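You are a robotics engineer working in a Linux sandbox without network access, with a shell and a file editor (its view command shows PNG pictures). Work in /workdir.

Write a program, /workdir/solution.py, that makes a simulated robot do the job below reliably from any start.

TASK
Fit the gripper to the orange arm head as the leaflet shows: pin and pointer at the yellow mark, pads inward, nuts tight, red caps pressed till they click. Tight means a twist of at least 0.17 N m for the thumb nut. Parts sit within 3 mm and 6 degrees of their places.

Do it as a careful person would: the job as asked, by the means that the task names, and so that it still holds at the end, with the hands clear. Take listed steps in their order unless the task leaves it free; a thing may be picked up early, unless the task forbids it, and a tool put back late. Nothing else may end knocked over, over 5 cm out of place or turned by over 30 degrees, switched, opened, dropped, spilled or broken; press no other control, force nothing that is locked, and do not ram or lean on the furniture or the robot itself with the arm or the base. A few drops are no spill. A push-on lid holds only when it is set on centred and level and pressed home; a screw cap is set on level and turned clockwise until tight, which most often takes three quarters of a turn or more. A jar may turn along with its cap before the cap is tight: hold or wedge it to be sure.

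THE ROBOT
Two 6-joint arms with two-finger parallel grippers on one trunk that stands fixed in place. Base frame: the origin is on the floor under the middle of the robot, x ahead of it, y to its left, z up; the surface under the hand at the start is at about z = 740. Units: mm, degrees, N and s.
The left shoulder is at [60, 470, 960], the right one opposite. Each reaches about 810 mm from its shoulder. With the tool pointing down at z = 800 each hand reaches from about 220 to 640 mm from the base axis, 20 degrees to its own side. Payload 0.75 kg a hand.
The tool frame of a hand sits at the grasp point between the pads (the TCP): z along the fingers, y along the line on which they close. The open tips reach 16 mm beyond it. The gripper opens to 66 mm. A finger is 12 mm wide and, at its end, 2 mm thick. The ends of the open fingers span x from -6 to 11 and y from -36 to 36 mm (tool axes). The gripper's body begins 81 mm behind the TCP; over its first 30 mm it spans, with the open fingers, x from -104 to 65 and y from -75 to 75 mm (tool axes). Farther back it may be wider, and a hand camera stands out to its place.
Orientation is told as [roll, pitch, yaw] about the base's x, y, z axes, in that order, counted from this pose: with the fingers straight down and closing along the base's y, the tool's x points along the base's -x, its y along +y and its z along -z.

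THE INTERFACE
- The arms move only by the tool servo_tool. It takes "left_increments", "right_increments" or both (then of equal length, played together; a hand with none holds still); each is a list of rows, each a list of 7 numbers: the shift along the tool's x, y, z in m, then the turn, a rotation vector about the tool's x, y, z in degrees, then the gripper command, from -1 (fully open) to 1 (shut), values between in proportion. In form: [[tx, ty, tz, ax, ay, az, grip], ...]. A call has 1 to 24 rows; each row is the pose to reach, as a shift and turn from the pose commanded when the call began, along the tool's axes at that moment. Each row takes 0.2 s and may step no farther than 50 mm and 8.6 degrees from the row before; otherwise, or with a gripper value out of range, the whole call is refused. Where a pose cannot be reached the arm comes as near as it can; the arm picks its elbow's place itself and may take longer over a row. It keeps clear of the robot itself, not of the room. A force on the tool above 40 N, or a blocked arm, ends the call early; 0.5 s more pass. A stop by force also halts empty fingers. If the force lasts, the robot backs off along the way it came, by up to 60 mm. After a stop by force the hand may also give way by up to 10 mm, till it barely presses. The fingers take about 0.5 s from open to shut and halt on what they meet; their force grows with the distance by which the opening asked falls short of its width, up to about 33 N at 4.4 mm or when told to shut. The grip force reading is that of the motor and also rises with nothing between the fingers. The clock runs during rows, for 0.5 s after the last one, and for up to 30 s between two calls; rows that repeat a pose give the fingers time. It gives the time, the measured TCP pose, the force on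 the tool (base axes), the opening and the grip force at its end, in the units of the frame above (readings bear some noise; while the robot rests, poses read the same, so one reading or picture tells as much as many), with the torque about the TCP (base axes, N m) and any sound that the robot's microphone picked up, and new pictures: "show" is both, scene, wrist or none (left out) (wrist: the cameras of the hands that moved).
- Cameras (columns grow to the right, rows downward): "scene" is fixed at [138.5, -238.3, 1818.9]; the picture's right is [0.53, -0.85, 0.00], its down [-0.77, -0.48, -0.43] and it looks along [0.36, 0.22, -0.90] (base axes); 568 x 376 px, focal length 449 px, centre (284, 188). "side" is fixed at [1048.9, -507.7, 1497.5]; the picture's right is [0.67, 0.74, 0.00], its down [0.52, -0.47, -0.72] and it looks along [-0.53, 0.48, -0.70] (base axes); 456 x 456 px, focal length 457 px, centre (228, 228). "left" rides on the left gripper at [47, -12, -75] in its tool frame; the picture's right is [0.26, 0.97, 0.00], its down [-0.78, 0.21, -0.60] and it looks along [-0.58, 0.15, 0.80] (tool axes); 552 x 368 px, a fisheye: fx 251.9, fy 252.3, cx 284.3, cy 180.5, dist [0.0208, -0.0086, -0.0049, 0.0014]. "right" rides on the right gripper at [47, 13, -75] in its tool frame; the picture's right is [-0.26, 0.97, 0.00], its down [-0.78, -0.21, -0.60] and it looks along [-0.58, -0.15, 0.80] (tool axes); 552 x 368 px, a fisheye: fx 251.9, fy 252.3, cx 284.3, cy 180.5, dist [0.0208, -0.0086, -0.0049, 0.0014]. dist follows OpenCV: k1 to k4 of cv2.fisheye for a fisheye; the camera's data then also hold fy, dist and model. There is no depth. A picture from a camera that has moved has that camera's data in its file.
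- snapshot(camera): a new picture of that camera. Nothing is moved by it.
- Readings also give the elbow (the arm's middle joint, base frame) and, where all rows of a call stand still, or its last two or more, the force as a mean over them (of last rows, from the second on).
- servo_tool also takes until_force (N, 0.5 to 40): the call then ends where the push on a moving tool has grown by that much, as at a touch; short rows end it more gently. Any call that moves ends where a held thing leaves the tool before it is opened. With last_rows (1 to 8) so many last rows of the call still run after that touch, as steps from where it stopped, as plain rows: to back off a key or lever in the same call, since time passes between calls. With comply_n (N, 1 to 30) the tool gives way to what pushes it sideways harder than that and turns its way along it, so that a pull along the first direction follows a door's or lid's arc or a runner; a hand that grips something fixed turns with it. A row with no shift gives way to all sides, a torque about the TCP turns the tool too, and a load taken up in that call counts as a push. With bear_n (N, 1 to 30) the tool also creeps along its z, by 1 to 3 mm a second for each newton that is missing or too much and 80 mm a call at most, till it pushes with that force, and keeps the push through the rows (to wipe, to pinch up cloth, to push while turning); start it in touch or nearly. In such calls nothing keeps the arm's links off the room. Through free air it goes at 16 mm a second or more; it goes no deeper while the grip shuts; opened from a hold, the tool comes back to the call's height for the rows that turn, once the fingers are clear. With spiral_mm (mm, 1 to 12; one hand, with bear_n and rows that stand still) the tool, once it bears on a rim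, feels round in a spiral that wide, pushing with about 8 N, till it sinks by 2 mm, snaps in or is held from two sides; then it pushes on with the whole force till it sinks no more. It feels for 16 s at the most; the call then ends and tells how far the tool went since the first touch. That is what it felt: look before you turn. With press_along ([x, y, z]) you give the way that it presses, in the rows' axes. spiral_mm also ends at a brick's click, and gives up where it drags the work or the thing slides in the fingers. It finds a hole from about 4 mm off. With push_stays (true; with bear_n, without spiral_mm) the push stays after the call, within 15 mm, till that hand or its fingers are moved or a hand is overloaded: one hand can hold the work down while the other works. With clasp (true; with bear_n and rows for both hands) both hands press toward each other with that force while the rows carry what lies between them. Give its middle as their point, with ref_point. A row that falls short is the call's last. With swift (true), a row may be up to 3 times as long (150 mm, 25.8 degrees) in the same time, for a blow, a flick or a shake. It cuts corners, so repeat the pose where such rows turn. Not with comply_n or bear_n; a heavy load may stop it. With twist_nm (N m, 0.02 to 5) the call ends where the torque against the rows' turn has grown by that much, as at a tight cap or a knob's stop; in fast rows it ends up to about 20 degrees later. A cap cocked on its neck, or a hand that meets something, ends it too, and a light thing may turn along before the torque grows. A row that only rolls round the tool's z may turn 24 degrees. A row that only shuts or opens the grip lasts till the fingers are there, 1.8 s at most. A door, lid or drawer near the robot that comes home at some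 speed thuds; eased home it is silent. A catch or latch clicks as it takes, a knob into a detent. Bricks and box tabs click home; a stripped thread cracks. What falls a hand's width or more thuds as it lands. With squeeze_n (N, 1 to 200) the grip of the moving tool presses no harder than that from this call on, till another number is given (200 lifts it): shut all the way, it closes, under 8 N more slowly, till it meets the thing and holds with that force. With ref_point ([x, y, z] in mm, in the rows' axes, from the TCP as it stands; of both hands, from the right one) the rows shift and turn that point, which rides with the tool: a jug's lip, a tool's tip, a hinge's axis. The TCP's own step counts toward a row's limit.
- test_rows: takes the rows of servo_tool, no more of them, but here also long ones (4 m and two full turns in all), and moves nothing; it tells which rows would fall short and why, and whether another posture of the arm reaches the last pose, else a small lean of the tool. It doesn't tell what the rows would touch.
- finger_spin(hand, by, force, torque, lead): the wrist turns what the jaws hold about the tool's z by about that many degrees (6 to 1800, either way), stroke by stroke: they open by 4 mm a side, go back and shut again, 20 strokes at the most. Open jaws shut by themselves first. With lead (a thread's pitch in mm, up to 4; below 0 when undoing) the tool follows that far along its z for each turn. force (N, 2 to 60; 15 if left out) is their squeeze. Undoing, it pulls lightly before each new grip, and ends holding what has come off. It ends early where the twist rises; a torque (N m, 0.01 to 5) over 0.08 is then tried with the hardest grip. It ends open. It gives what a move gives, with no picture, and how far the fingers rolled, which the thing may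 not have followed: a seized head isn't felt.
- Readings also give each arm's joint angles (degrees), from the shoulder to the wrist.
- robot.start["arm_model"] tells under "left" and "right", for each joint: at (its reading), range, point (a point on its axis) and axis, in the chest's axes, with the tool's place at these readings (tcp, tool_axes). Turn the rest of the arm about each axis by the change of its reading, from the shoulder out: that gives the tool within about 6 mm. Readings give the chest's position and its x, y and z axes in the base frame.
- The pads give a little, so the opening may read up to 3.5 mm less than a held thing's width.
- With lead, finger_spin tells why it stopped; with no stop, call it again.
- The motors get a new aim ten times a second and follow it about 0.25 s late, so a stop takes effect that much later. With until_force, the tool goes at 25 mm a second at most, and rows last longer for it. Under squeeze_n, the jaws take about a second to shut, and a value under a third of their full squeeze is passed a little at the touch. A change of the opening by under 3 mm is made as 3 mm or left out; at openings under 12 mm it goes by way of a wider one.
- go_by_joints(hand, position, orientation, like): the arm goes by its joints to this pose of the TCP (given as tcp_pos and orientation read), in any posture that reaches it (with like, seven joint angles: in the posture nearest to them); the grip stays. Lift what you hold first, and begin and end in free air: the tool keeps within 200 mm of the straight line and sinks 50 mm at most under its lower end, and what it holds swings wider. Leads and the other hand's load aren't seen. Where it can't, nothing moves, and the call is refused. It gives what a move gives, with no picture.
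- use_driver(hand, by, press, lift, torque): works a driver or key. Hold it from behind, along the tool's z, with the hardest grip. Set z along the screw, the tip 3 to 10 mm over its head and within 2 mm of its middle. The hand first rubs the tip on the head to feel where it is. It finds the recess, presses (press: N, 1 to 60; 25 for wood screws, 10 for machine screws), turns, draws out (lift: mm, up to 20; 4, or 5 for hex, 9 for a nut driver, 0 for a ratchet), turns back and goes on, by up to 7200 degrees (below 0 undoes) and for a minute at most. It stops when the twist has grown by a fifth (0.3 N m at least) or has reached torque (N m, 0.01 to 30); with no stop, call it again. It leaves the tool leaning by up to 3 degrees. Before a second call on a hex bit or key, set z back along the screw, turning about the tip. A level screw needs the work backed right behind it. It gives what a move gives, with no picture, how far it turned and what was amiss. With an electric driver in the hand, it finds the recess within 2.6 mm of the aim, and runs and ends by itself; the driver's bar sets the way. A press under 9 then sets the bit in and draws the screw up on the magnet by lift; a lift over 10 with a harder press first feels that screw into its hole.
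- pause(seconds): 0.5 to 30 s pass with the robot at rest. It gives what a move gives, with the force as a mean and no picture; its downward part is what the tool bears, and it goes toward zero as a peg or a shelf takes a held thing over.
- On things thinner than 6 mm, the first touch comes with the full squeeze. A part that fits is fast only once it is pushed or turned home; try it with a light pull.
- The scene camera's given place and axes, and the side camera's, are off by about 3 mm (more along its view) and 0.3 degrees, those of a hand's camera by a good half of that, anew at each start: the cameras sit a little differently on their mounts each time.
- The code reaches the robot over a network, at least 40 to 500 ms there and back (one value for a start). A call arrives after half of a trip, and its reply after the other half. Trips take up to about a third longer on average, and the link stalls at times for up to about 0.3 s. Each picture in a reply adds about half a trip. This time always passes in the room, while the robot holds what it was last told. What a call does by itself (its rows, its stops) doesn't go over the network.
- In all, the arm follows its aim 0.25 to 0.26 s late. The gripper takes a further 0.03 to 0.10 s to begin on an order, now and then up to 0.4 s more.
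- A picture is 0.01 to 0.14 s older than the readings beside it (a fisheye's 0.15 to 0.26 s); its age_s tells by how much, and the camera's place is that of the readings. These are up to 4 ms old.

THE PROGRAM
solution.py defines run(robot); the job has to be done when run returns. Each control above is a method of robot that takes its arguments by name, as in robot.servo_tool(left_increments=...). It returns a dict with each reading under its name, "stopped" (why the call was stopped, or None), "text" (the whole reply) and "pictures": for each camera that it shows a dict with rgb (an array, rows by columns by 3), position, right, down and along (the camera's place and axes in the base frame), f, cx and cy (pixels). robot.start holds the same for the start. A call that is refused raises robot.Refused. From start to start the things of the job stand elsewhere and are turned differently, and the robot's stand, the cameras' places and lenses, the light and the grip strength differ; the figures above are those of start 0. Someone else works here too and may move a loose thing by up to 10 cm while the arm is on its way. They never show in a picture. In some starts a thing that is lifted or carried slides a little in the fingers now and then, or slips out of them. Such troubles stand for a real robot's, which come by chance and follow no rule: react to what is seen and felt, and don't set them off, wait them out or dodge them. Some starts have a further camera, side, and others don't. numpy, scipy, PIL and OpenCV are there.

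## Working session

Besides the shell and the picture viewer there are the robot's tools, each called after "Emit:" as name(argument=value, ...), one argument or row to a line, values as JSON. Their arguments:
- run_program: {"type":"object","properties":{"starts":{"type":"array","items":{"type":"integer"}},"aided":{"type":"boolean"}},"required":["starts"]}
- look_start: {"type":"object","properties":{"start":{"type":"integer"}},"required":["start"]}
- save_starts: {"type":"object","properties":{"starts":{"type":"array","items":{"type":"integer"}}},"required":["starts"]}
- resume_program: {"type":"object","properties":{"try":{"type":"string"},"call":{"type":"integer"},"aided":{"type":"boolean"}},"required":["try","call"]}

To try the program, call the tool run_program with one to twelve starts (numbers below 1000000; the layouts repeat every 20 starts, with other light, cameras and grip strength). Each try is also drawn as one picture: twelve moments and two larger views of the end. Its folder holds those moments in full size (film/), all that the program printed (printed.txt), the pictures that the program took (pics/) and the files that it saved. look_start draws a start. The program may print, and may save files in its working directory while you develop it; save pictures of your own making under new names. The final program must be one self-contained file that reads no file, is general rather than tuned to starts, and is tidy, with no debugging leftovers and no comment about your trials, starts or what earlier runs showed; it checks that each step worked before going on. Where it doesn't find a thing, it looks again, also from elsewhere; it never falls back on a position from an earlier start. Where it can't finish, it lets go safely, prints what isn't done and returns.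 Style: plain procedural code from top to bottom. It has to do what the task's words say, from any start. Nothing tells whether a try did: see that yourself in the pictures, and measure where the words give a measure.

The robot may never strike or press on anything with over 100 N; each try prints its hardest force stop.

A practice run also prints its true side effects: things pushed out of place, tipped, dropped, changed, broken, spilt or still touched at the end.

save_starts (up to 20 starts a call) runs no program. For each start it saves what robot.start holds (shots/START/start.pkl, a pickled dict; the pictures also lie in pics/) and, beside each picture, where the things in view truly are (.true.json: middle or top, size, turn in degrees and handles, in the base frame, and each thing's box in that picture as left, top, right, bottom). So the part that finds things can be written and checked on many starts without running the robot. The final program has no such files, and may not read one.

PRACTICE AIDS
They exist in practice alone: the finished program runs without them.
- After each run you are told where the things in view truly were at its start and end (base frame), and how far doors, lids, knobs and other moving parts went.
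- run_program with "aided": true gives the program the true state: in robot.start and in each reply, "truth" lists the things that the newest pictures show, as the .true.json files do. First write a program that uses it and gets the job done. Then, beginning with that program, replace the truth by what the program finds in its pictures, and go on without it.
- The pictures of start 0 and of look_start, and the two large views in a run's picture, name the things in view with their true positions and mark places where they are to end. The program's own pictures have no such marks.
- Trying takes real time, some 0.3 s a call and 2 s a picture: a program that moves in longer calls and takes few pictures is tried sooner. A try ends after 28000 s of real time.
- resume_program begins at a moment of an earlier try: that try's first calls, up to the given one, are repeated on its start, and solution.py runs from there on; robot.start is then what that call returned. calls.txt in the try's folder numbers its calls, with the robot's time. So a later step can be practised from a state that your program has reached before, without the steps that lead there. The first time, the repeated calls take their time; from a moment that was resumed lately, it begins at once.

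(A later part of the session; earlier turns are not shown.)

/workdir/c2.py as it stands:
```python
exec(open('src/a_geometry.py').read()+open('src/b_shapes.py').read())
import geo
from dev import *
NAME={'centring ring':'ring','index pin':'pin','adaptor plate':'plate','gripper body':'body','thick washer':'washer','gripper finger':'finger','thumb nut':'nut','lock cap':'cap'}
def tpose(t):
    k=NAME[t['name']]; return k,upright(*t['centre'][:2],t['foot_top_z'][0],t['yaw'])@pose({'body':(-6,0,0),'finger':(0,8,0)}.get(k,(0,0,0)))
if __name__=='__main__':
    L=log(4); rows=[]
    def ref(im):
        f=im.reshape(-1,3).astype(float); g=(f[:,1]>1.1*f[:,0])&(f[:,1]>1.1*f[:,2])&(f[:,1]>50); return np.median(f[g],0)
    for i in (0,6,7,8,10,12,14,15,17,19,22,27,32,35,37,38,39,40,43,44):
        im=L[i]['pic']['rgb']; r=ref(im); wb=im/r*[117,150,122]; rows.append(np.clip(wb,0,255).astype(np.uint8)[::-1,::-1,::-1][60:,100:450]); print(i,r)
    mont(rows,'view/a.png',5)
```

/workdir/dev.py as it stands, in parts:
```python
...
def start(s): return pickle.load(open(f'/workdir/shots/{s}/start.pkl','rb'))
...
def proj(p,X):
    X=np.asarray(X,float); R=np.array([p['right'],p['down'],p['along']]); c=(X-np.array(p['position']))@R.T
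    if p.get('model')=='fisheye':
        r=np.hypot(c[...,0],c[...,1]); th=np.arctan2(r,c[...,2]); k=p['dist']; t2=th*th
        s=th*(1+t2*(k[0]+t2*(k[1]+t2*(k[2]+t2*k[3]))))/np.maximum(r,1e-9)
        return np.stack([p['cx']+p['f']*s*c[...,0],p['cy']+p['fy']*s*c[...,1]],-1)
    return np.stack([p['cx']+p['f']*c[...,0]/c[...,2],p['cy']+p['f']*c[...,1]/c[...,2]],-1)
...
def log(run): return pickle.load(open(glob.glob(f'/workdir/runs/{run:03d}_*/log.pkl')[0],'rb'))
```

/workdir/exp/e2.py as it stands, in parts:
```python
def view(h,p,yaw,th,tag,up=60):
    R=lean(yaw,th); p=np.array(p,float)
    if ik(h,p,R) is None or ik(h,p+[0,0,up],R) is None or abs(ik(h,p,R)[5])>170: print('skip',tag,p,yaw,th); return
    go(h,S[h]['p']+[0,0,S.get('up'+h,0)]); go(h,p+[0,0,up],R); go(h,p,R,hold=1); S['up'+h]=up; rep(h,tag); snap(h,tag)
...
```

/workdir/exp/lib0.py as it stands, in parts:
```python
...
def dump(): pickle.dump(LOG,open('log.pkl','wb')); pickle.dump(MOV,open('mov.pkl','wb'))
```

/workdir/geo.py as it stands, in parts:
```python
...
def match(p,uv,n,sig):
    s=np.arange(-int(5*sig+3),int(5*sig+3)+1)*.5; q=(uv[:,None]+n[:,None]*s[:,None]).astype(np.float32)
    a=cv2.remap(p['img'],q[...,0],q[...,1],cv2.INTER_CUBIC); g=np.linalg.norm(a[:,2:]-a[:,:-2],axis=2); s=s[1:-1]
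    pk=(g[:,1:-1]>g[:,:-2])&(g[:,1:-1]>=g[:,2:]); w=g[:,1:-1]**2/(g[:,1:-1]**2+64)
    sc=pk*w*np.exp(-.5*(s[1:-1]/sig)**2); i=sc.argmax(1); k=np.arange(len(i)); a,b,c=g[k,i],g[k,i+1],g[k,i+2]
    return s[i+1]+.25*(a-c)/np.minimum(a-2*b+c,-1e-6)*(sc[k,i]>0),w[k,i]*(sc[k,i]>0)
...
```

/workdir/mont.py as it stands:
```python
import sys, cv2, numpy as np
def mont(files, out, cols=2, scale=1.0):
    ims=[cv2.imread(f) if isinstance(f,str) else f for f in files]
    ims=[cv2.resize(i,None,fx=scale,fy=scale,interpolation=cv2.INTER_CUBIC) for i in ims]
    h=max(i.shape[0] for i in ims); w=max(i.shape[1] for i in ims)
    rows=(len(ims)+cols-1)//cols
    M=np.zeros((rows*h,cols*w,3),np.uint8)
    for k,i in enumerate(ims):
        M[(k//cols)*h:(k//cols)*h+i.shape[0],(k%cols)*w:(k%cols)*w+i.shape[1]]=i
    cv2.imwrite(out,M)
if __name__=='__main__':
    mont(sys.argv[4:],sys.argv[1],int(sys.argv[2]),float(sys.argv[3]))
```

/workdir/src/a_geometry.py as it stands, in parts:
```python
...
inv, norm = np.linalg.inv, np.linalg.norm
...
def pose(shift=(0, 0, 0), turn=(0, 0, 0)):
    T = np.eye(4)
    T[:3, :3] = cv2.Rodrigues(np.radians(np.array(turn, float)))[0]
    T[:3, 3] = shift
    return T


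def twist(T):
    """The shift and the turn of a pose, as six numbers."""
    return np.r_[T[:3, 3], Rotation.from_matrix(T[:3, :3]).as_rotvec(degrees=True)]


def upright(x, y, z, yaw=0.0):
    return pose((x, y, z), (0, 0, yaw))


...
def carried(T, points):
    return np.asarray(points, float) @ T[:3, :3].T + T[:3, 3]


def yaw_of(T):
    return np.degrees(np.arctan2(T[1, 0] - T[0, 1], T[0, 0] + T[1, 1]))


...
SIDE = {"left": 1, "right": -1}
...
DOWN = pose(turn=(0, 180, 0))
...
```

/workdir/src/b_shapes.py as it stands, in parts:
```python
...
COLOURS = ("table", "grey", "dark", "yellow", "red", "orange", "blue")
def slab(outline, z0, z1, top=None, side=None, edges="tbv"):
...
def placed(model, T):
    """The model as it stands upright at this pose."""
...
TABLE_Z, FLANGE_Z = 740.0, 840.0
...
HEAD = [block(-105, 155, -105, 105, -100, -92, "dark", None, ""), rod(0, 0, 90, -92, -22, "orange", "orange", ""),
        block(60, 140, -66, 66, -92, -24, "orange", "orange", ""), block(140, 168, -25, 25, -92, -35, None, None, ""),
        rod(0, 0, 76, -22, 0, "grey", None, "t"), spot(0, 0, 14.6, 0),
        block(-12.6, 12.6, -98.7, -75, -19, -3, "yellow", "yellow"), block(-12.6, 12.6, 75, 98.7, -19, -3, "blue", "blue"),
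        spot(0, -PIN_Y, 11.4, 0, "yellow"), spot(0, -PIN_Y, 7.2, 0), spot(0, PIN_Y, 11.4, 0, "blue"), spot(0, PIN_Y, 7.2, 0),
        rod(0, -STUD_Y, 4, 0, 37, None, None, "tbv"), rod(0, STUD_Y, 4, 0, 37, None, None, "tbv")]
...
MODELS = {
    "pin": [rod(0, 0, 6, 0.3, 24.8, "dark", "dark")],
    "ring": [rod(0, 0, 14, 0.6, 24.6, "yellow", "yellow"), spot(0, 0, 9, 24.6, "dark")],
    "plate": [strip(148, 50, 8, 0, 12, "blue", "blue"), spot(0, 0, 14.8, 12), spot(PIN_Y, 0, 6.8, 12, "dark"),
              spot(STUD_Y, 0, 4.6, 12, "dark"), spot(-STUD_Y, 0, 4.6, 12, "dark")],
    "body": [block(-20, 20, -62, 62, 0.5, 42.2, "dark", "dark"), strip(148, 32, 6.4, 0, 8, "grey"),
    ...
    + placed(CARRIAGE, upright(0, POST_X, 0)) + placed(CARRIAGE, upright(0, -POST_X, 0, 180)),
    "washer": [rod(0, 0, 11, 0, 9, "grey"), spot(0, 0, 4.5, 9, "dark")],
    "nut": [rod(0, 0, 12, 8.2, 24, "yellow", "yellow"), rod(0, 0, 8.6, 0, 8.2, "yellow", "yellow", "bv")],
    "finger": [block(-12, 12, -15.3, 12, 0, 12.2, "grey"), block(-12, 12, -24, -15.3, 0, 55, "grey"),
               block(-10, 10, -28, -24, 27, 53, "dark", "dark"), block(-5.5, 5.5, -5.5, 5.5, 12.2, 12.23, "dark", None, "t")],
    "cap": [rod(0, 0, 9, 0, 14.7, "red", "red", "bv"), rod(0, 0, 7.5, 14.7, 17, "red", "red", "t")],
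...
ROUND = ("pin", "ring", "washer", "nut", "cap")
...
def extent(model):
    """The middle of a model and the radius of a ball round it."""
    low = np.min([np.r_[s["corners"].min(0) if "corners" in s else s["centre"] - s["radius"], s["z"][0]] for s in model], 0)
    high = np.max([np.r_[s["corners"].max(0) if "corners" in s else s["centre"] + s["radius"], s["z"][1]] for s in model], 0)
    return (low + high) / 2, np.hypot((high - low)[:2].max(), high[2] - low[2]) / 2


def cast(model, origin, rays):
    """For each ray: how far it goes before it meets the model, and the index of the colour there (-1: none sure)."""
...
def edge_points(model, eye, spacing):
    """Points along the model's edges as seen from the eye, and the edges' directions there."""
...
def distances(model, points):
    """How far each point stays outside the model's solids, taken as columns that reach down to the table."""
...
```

View /workdir/view/a.png

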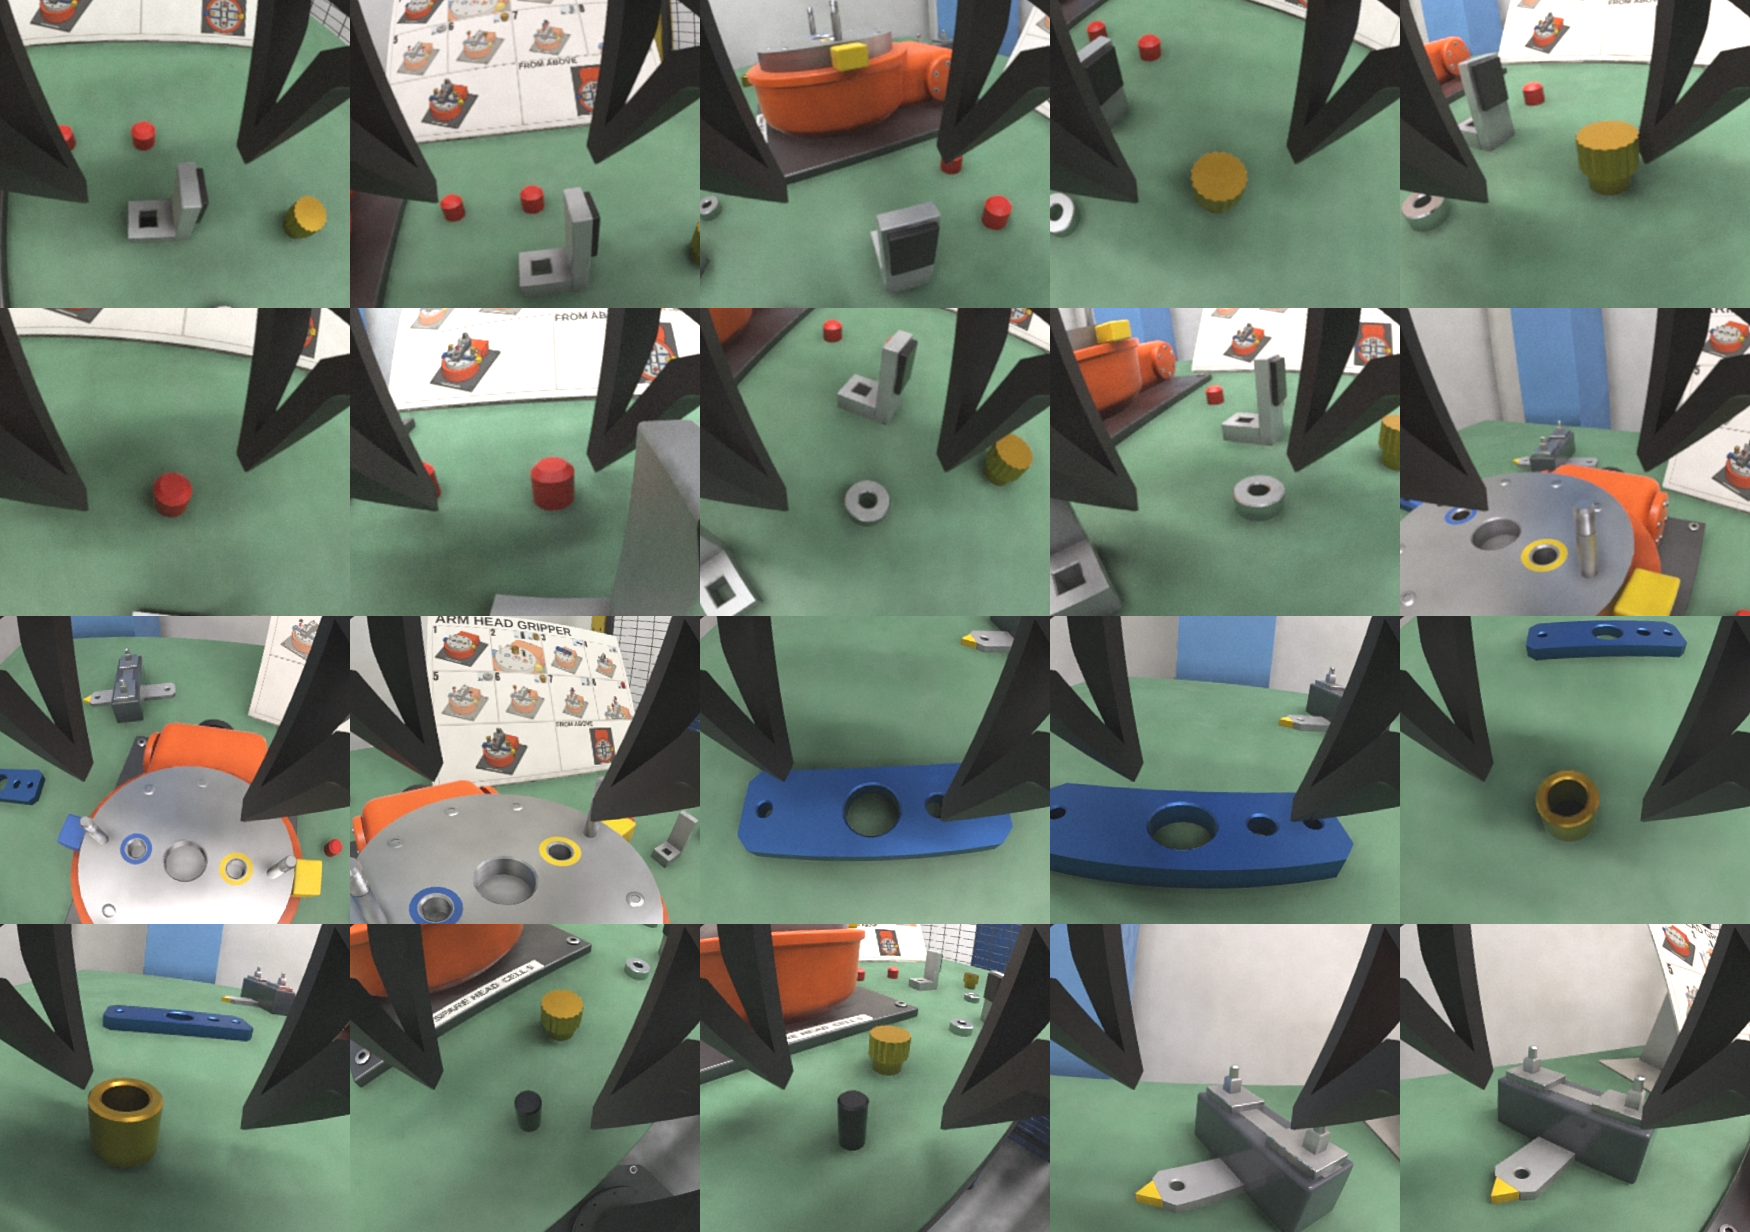

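```bash
cd /workdir; sed -i 's/^COLOURS = .*/COLOURS = ("table", "grey", "dark", "yellow", "red", "orange", "blue", "hole")/; s/spot(0, 0, 9, 24.6, "dark")/spot(0, 0, 9, 24.6, "hole")/; s/spot(0, 0, 14.8, 12), spot(PIN_Y, 0, 6.8, 12, "dark")/spot(0, 0, 14.8, 12), spot(PIN_Y, 0, 6.8, 12, "hole")/; s/4.6, 12, "dark")/4.6, 12, "hole")/g; s/spot(0, 0, 4.5, 9, "dark")/spot(0, 0, 4.5, 9, "hole")/; s/12.23, "dark"/12.23, "hole"/' src/b_shapes.py
cat > src/c_vision.py <<'E'
# ---------------------------------------------------------------- pictures
# A view holds a picture, its camera's lens and pose, a map for each colour, and the robot's fingers in front of it.

def ramp(value, low, high):
    return np.clip((value - low) / (high - low), 0, 1)


def table_colour(rgb):
    """The colour of the green table in this picture, or None where too little of it shows."""
    pixels = rgb[::2, ::2].reshape(-1, 3).astype(np.float32)
    green = (pixels[:, 1] > 1.07 * pixels[:, 0]) & (pixels[:, 1] > 1.07 * pixels[:, 2]) & (pixels[:, 1] > 50)
    return np.median(pixels[green], 0) if green.mean() > 0.04 else None


def colour_maps(smooth, table):
    """How well each pixel goes with each of the colours, after balancing the picture on the table's green."""
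    balanced = smooth * np.float32([117, 150, 122] / table)
    bright = balanced.max(2) / 150
    r, g, b = np.log(balanced + 8).transpose(2, 0, 1)
    green, warm = ramp(g - (r + b) / 2, 0.09, 0.17), (r - b) / 2
    plain = 1 - ramp(abs(warm), 0.1, 0.22)
    table = green * plain * ramp(bright, 0.25, 0.45)
    dark = np.maximum((1 - table) * plain * ramp(bright, 0.95, 0.6), ramp(bright, 0.42, 0.28))
    return np.dstack([table, (1 - green) * plain * ramp(bright, 0.4, 0.65), dark,
                      ramp(g - b, 0.22, 0.45) * ramp(warm, 0.08, 0.2) * ramp(r - g, 0.65, 0.45),
                      ramp(r - g, 0.2, 0.55) * ramp(g - b, 0.45, 0.25), ramp(r - g, 0.35, 0.55) * ramp(g - b, 0.15, 0.35),
                      ramp(-warm, 0.15, 0.3), np.maximum(table, dark)])


def camera_pose(picture):
    T = pose(picture["position"])
    T[:3, :3] = Rotation.from_matrix(np.transpose([picture[axis] for axis in ("right", "down", "along")])).as_matrix()
    return T


def make_view(picture, camera, table):
    smooth = cv2.GaussianBlur(picture["rgb"].astype(np.float32), (0, 0), 0.6)
    return dict(lens=picture, pose=camera, smooth=smooth, maps=colour_maps(smooth, table), jaws=[], tool=np.eye(4))


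def pixels_of(view, points):
    lens, (x, y, z) = view["lens"], carried(inv(view["pose"]), points).T
    if lens.get("model") != "fisheye":
        z = np.maximum(z, 1e-6)
        return np.c_[lens["cx"] - 0.5 + lens["f"] * x / z, lens["cy"] - 0.5 + lens["f"] * y / z]
    off_axis = np.maximum(np.hypot(x, y), 1e-9)
    angle = np.minimum(np.arctan2(off_axis, z), 1.5)
    scale = angle * np.polyval([*lens["dist"][::-1], 1], angle ** 2) / off_axis
    return np.c_[lens["cx"] + lens["f"] * scale * x, lens["cy"] + lens["fy"] * scale * y]


def sample(image, pixels):
    """The image's values at a grid of pixel positions."""
    pixels = np.clip(pixels, -9, 9999).astype(np.float32)
    return cv2.remap(image, pixels[..., 0], pixels[..., 1], cv2.INTER_LINEAR)


def shown(view, points, others=(), depth=0.0):
    """Which points lie in the picture and are not hidden by the fingers or the other solids (up to depth behind them)."""
    eye, lens = view["pose"][:3, 3], view["lens"]
    pixels, rays = pixels_of(view, points), points - eye
    seen = ((pixels > 3) & (pixels < np.array(view["smooth"].shape[1::-1]) - 4)).all(1)
    nearest = cast(others, eye, rays)[0]
    if view["jaws"]:
        seen &= np.hypot(pixels[:, 0] - lens["cx"], pixels[:, 1] - lens["cy"]) < 1.05 * lens["f"]
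        to_tool = inv(view["tool"])
        nearest = np.minimum(nearest, cast(view["jaws"], carried(to_tool, eye), rays @ to_tool[:3, :3].T)[0])
    return seen & (nearest > 1 + (depth - 0.5) / norm(rays, axis=1))


def match_colours(view, model, T, reach, others=(), on_table=True):
    """Slide the model's image by up to reach mm over the picture. Gives the best score (0 to 1) and the pose there."""
    middle, radius = extent(model)
    eye, target = view["pose"][:3, 3], carried(T, middle)
    line = (target - eye) / norm(target - eye)
    across = np.cross(line, view["pose"][:3, 1])
    across = np.array([across, np.cross(line, across)]) / norm(across)
    cell = min(radius / 13, 3.0)
    inner, slide = int(radius * 1.15 / cell) + 4, int(np.ceil(reach / cell))
    steps = np.arange(-inner - slide, inner + slide + 1) * cell
    grid = target + steps[:, None, None] * across[1] + steps[None, :, None] * across[0]
    points, size, core = grid.reshape(-1, 3), len(steps), slice(slide, len(steps) - slide)
    known = shown(view, points, others, 3 * radius if on_table else 0).reshape(size, size).astype(np.float32)
    maps = sample(view["maps"], pixels_of(view, points).reshape(size, size, 2))
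    depth, colour = cast(model, carried(inv(T), eye), (grid[core, core].reshape(-1, 3) - eye) @ T[:3, :3])
    body, colour = np.isfinite(depth).reshape(2 * inner + 1, -1).astype(np.uint8), colour.reshape(2 * inner + 1, -1)
    if on_table:
        colour[(cv2.dilate(body, np.ones((7, 7))) > 0) & (body == 0)] = COLOURS.index("table")
    agree, weight, total = 0, 0, 0
    for index in np.unique(colour[colour >= 0]):
        mask = (colour == index).astype(np.float32)
        mask /= mask.sum() ** 0.6
        agree = agree + cv2.matchTemplate(maps[..., index] * known, mask, cv2.TM_CCORR)
        weight, total = weight + cv2.matchTemplate(known, mask, cv2.TM_CCORR), total + mask.sum()
    scores = (agree + 0.02 * total) / np.maximum(weight + 0.04 * total, 0.5 * total)
    row, column = np.unravel_index(scores.argmax(), scores.shape)
    ray = grid[inner + row, inner + column] - eye
    ray *= (target[2] - eye[2]) / min(ray[2], -1e-3) if on_table else norm(target - eye) / norm(ray)
    return float(scores[row, column]), pose(eye + ray - target) @ T


def nearest_edges(view, pixels, normals, width):
    """For each pixel: how far along its normal the likeliest edge lies, and how clear that edge is (0 to 1)."""
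    steps = np.arange(-int(5 * width + 3), int(5 * width + 3) + 1) * 0.5
    profile = sample(view["smooth"], pixels[:, None] + normals[:, None] * steps[:, None])
    slope = norm(profile[:, 2:] - profile[:, :-2], axis=2)
    before, here, after, steps = slope[:, :-2], slope[:, 1:-1], slope[:, 2:], steps[2:-2]
    clear = here ** 2 / (here ** 2 + 64) * (here > before) * (here >= after)
    best = np.arange(len(pixels)), (clear * np.exp(-0.5 * (steps / width) ** 2)).argmax(1)
    fine = 0.25 * (before - after)[best] / np.minimum((before - 2 * here + after)[best], -1e-6)
    return steps[best[1]] + np.clip(fine, -0.5, 0.5), clear[best]


def fit_edges(view, model, T, spread, widths=(3, 2, 1.5, 1), others=(), pivot=None):
    """Move the model till its edges lie on the picture's. Spread tells how unsure its pose is, in the pivot's frame.

    Gives the share of its edges that were found, the pose, and what the picture tells about it (an information matrix).
    """
    pivot = T if pivot is None else pivot
    local, eye, x = inv(pivot) @ T, view["pose"][:3, 3], np.zeros(6)
    prior = np.diag(1 / np.array(spread, float) ** 2)
    for width in widths:
        now = pivot @ pose(x[:3], x[3:]) @ local
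        own_eye = carried(inv(now), eye)
        points, directions = edge_points(model, own_eye, 3 * norm(own_eye) / view["lens"]["f"])
        rays = points - own_eye
        seen = (cast(model, own_eye, rays)[0] > 1 - 0.5 / norm(rays, axis=1)) & shown(view, carried(now, points), others)
        if seen.sum() < 8:
            return 0.0, T, np.zeros((6, 6))
        points, directions = points[seen], directions[seen]
        pixels = pixels_of(view, carried(now, points))
        normals = (pixels_of(view, carried(now, points + 0.1 * directions)) - pixels)[:, ::-1] * [-1, 1]
        normals /= norm(normals, axis=1)[:, None] + 1e-9
        miss, clear = nearest_edges(view, pixels, normals, width)
        moved = [pixels_of(view, carried(pivot @ pose(y[:3], y[3:]) @ local, points)) for y in x + 0.01 * np.eye(6)]
        slope, step = ((np.array(moved) - pixels) * normals).sum(2).T / 0.01, np.zeros(6)
        for _ in range(8):
            weight = clear / (1 + ((miss - slope @ step) / (0.6 * width)) ** 2) ** 2
            information = slope.T @ (weight[:, None] * slope)
            step = np.linalg.solve(information + prior, slope.T @ (weight * miss) - prior @ x)
        x += step
    found = (ramp(clear, 0.1, 0.5) * ramp(abs(miss - slope @ step), 1.4, 0.7)).mean()
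    return float(found), pivot @ pose(x[:3], x[3:]) @ local, information


# ---------------------------------------------------------------- finding things on the table

MAP_CELL = 2.0
MAP_X, MAP_Y = np.meshgrid(np.arange(170, 900, MAP_CELL), np.arange(-600, 600, MAP_CELL), indexing="ij")
MAIN_COLOUR = dict(pin="dark", ring="yellow", plate="blue", body="grey", washer="grey", nut="yellow", finger="grey", cap="red")


def from_above(view, z, others=()):
    """The colour maps and the brightness on a level plane, and where that plane is in sight."""
    points = np.c_[MAP_X.ravel(), MAP_Y.ravel(), np.full(MAP_X.size, z)]
    pixels = pixels_of(view, points).reshape(*MAP_X.shape, 2)
    seen = shown(view, points, others, 20) & (norm(points - view["pose"][:3, 3], axis=1) < 5 * view["lens"]["f"])
    return sample(view["maps"], pixels), sample(view["smooth"], pixels).mean(2), seen.reshape(MAP_X.shape)


def patches(mask):
    """The connected patches of a map, largest first, each as a mask."""
    _, labels, stats, _ = cv2.connectedComponentsWithStats(mask.astype(np.uint8))
    return [labels == i + 1 for i in np.argsort(-stats[1:, cv2.CC_STAT_AREA]) if stats[i + 1, cv2.CC_STAT_AREA] >= 12]


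def opened(mask, size):
    disc = cv2.getStructuringElement(cv2.MORPH_ELLIPSE, (int(size / MAP_CELL) | 1,) * 2)
    return cv2.morphologyEx(mask.astype(np.uint8), cv2.MORPH_OPEN, disc) > 0


def find_head(view):
    """The score and the pose of the arm head in a view from afar."""
    maps, _, seen = from_above(view, FLANGE_Z - 20)
    best = (0.0, None)
    for patch in patches(opened((maps[..., COLOURS.index("orange")] > 0.5) & seen, 8))[:2]:
        for yaw in range(0, 360, 20):
            guess = upright(MAP_X[patch].mean(), MAP_Y[patch].mean(), FLANGE_Z, yaw) @ pose((-50, 0, 0))
            best = max(best, match_colours(view, HEAD, guess, 70, on_table=False), key=lambda match: match[0])
    if best[1] is None:
        return best
    eye, line = view["pose"][:3, 3], best[1][:3, 3] - view["pose"][:3, 3]
    level = upright(*(eye + line * (FLANGE_Z - eye[2]) / line[2]), yaw_of(best[1]))
    score, T = max((match_colours(view, HEAD, level @ pose(turn=(0, 0, turn)), 9, on_table=False)
                    for turn in range(-12, 13, 4)), key=lambda match: match[0])
    return score, fit_edges(view, HEAD, upright(*T[:2, 3], FLANGE_Z, yaw_of(T)), (5, 5, 0.1, 0.01, 0.01, 4), (2, 1.5, 1))[1]


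def find_leaflet(view, head):
    """The leaflet's stand as a solid over the large white patch on the table."""
    maps, brightness, seen = from_above(view, TABLE_Z, head)
    table = maps[..., 0] > 0.5
    white = ~table & seen & (brightness > 1.3 * np.median(brightness[table & seen])) & (MAP_X > 450)
    white = cv2.morphologyEx(white.astype(np.uint8), cv2.MORPH_CLOSE, np.ones((9, 9)))
    for patch in patches(opened(white, 50))[:1]:
        outline = cv2.approxPolyDP(cv2.convexHull(np.c_[MAP_X[patch], MAP_Y[patch]].astype(np.float32)), 6, True)
        return [dict(slab(outline[:, 0], TABLE_Z, TABLE_Z + 270), margin=8)]
    return []


def match_part(view, kind, T, reach, turns, others):
    """The best colour match of a part that stands on the table near this pose, among these turns."""
    turns = (0,) if kind in ROUND else turns
    return max((match_colours(view, MODELS[kind], T @ pose(turn=(0, 0, turn)), reach, others) for turn in turns),
               key=lambda match: match[0])


def find_parts(view, kinds, others):
    """All parts of these kinds that stand on the table in this view, the surest first, each as (score, kind, pose)."""
    maps, _, seen = from_above(view, TABLE_Z + 8, others)
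    bare = (maps[..., 0] > 0.5) & seen
    wide = cv2.dilate(opened(~bare, 90).astype(np.uint8), np.ones((3, 3))) > 0
    matches = []
    for patch in patches(opened(~bare & seen & ~wide, 5)):
        (x, y), radius = cv2.minEnclosingCircle(np.c_[MAP_X[patch], MAP_Y[patch]].astype(np.float32))
        for kind in set(kinds):
            middle, size = extent(MODELS[kind])
            amount = maps[patch, COLOURS.index(MAIN_COLOUR[kind])].sum() * MAP_CELL ** 2
            if amount < 0.08 * size ** 2 or radius < 0.3 * size or radius > 4 * size + 20:
                continue
            guess = upright(x, y, TABLE_Z)
            score, T = match_part(view, kind, guess, max(radius - size, 0) + 0.6 * size + 4, range(0, 360, 20), others)
            if score > 0.45:
                score, T = match_part(view, kind, T, 0.2 * size, (-12, -6, 0, 6, 12, 174, 180, 186), others)
                matches.append((score, kind, T))
    parts = []
    for score, kind, T in sorted(matches, key=lambda match: -match[0] - 0.002 * extent(MODELS[match[1]])[1]):
        centre = carried(T, extent(MODELS[kind])[0] * [1, 1, 0])[None]
        if score > 0.55 and all(distances(placed(MODELS[k], P), centre)[0] > 6 for _, k, P in parts):
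            parts.append((score, kind, T))
    return parts


E
cat > c3.py <<'E'
exec(open('src/a_geometry.py').read()+open('src/b_shapes.py').read()+open('src/c_vision.py').read())
import time
from dev import start,truth
from c2 import tpose
np.set_printoptions(precision=1,suppress=True,linewidth=200)
import pickle
H={}
for s in range(20):
    d=start(s); p=d['pictures']['scene']; v=make_view(p,camera_pose(p),table_colour(p['rgb'])); t=time.time()
    sc,T=find_head(v); p2=d['pictures']['side']; sc2,T2=find_head(make_view(p2,camera_pose(p2),table_colour(p2['rgb'])))
    print(s,'%.2f'%sc,T[:3,3],'%.1f'%yaw_of(T),'| side %.2f'%sc2,T2[:3,3],'%.1f'%yaw_of(T2),'%.1fs'%(time.time()-t)); H[s]=T if sc>sc2-.05 else T2
pickle.dump(H,open('heads.pkl','wb'))
E
python c3.py
```

```text
0 0.65 [488.7  20.5 840. ] -0.3 | side 0.82 [488.5  18.5 840. ] 0.1 2.1s
1 0.69 [497.2  18.3 840. ] -0.6 | side 0.72 [484.8  20.6 840. ] 0.3 1.8s
2 0.61 [497.8  22.9 840. ] 0.0 | side 0.70 [495.7  13.5 840. ] 0.2 2.2s
3 0.62 [437.   67.8 840. ] -0.5 | side 0.72 [438.  72. 840.] -0.1 1.9s
4 0.68 [485.9  21.  840. ] -0.2 | side 0.78 [488.6  22.5 840. ] 0.1 1.8s
5 0.70 [441.3  70.9 840. ] 0.2 | side 0.80 [436.   68.7 840. ] -0.0 2.0s
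6 0.66 [482.4  25.3 840. ] -0.1 | side 0.67 [488.6  18.5 840. ] -0.4 2.2s
7 0.76 [487.2 -33.2 840. ] -0.2 | side 0.82 [490.7 -31.9 840. ] -0.1 1.6s
8 0.70 [496.1  16.1 840. ] 0.1 | side 0.79 [492.3  15.  840. ] 0.0 2.2s
9 0.61 [487.8  19.1 840. ] 0.3 | side 0.55 [493.7  20.6 840. ] 0.3 2.2s
10 0.59 [491.1  14.7 840. ] -0.1 | side 0.81 [488.5  21.7 840. ] -0.1 1.7s
11 0.51 [488.4 121.2 840. ] -0.3 | side 0.82 [490.8 117.4 840. ] -0.2 1.8s
12 0.65 [491.7  64.5 840. ] 0.2 | side 0.82 [492.8  72.2 840. ] -0.0 1.7s
13 0.70 [534.9 -40.3 840. ] -0.1 | side 0.83 [542.5 -24.9 840. ] -0.1 2.0s
14 0.65 [492.6  75.1 840. ] 0.4 | side 0.77 [489.   75.2 840. ] 0.1 2.0s
15 0.48 [486.6  25.7 840. ] -0.4 | side 0.82 [494.6  22.9 840. ] 0.0 2.3s
16 0.75 [433.2  71.6 840. ] -0.3 | side 0.82 [434.7  73.9 840. ] -0.0 2.2s
17 0.71 [494.2  28.1 840. ] 0.4 | side 0.62 [489.6  21.8 840. ] -0.2 2.1s
18 0.75 [534.1 -82.  840. ] 0.1 | side 0.49 [548.2 -73.9 840. ] -0.3 2.2s
19 0.65 [491.5  25.4 840. ] -0.3 | side 0.80 [486.8  24.1 840. ] -0.2 2.1s
```

```bash
cd /workdir; cat > c4.py <<'E'
exec(open('src/a_geometry.py').read())
import pickle
np.set_printoptions(precision=3,suppress=True,linewidth=200)
D=[]
for run in ('004','005','006'):
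    for m in pickle.load(open(f'runs/{run}_start5/mov.pkl','rb')):
        r=m['read']; h=m['h']; T=pose(r[h+'_tcp_pos']); T[:3,:3]=Rotation.from_euler('xyz',r[h+'_orientation'],degrees=True).as_matrix()@DOWN[:3,:3]
        D.append((h,np.delete(r[h+'_joint angles'],2),T))
def fk(h,q,x):
    s=-SIDE[h]; T=pose((x[0],x[1]*SIDE[h],x[2]),(0,0,s*q[0]))
    for shift,turn in (((0,0,0),(0,q[1],0)),((x[3],0,x[4]),(0,q[2],0)),((0,0,x[5]),(0,0,s*q[3])),((0,0,0),(0,q[4],0)),((0,0,0),(0,0,s*q[5])),((x[7],0,x[6]),(0,0,0))): T=T@pose(shift,turn)
    return T
f=lambda x:np.array([twist(inv(fk(h,q,x))@T) for h,q,T in D])
x0=np.array([60,470,960,60,300,300,199.7,0.]); print(f(x0).std(0),f(x0).mean(0))
x=least_squares(lambda x:f(x)[:,:3].ravel(),x0,loss='soft_l1').x; print(x,f(x).std(0),f(x).mean(0))
E
python c4.py; python -c "
import pickle
L=pickle.load(open('/workdir/runs/006_start5/log.pkl','rb')); p=L[0]['pic']; print({k:v for k,v in p.items() if k!='rgb'}); print(L[0]['read']['text'][:1500])"
```

```text
[0.326 0.332 0.303 0.044 0.058 0.067] [ 0.172  0.007 -0.242  0.    -0.049 -0.027]
[ 60.    469.994 959.969  59.437 300.067 300.061 199.772  -0.1  ] [0.277 0.284 0.283 0.044 0.058 0.067] [-0.     0.005 -0.001  0.    -0.049 -0.027]
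{'position': array([282.1, 315.7, 970.8]), 'right': array([-0.2513,  0.9678,  0.0124]), 'down': array([0.7899, 0.1976, 0.5806]), 'along': array([ 0.5595,  0.1557, -0.8141]), 'f': 251.9, 'cx': 284.3, 'cy': 180.5, 'fy': 252.3, 'dist': array([ 0.0208, -0.0086, -0.0049,  0.0014]), 'model': 'fisheye', 'age_s': 0.165}
time: 6.3
left_tcp_pos: [327.3, 329.2, 893.7]
left_orientation: [0.4, 1.2, -0.2]
left_ft_force: [2.5, -1.5, -0.5]
left_mean force: [2.77, -1.93, -0.86]
left_torque: [-0.06, -0.02, 0.06]
left_grip_width: 66.0
left_grip_force: 0.1
left_joint angles: [27.6, -0.4, 0.0, 124.3, 0.3, 57.4, 27.3]
left_elbow: [111.0, 443.0, 1260.1]
right_tcp_pos: [329.5, -199.9, 990.1]
right_orientation: [-0.7, 1.4, 19.6]
right_ft_force: [3.3, 4.0, -0.3]
right_mean force: [3.3, 3.37, 0.33]
right_torque: [-0.07, 0.08, -0.06]
right_grip_width: 66.0
right_grip_force: 0.1
right_joint angles: [45.1, 6.5, 0.0, 95.3, 0.0, 79.8, 25.4]
right_elbow: [126.1, -404.0, 1250.8]
right joints allow a turn about the tool's z of: [150.0, -200.0]
chest position: [0.1, -0.0, 959.9]
chest axes: [[1.0, 0.0, 0.0], [0.0, 1.0, 0.0], [0.0, 0.0, 1.0]]
```

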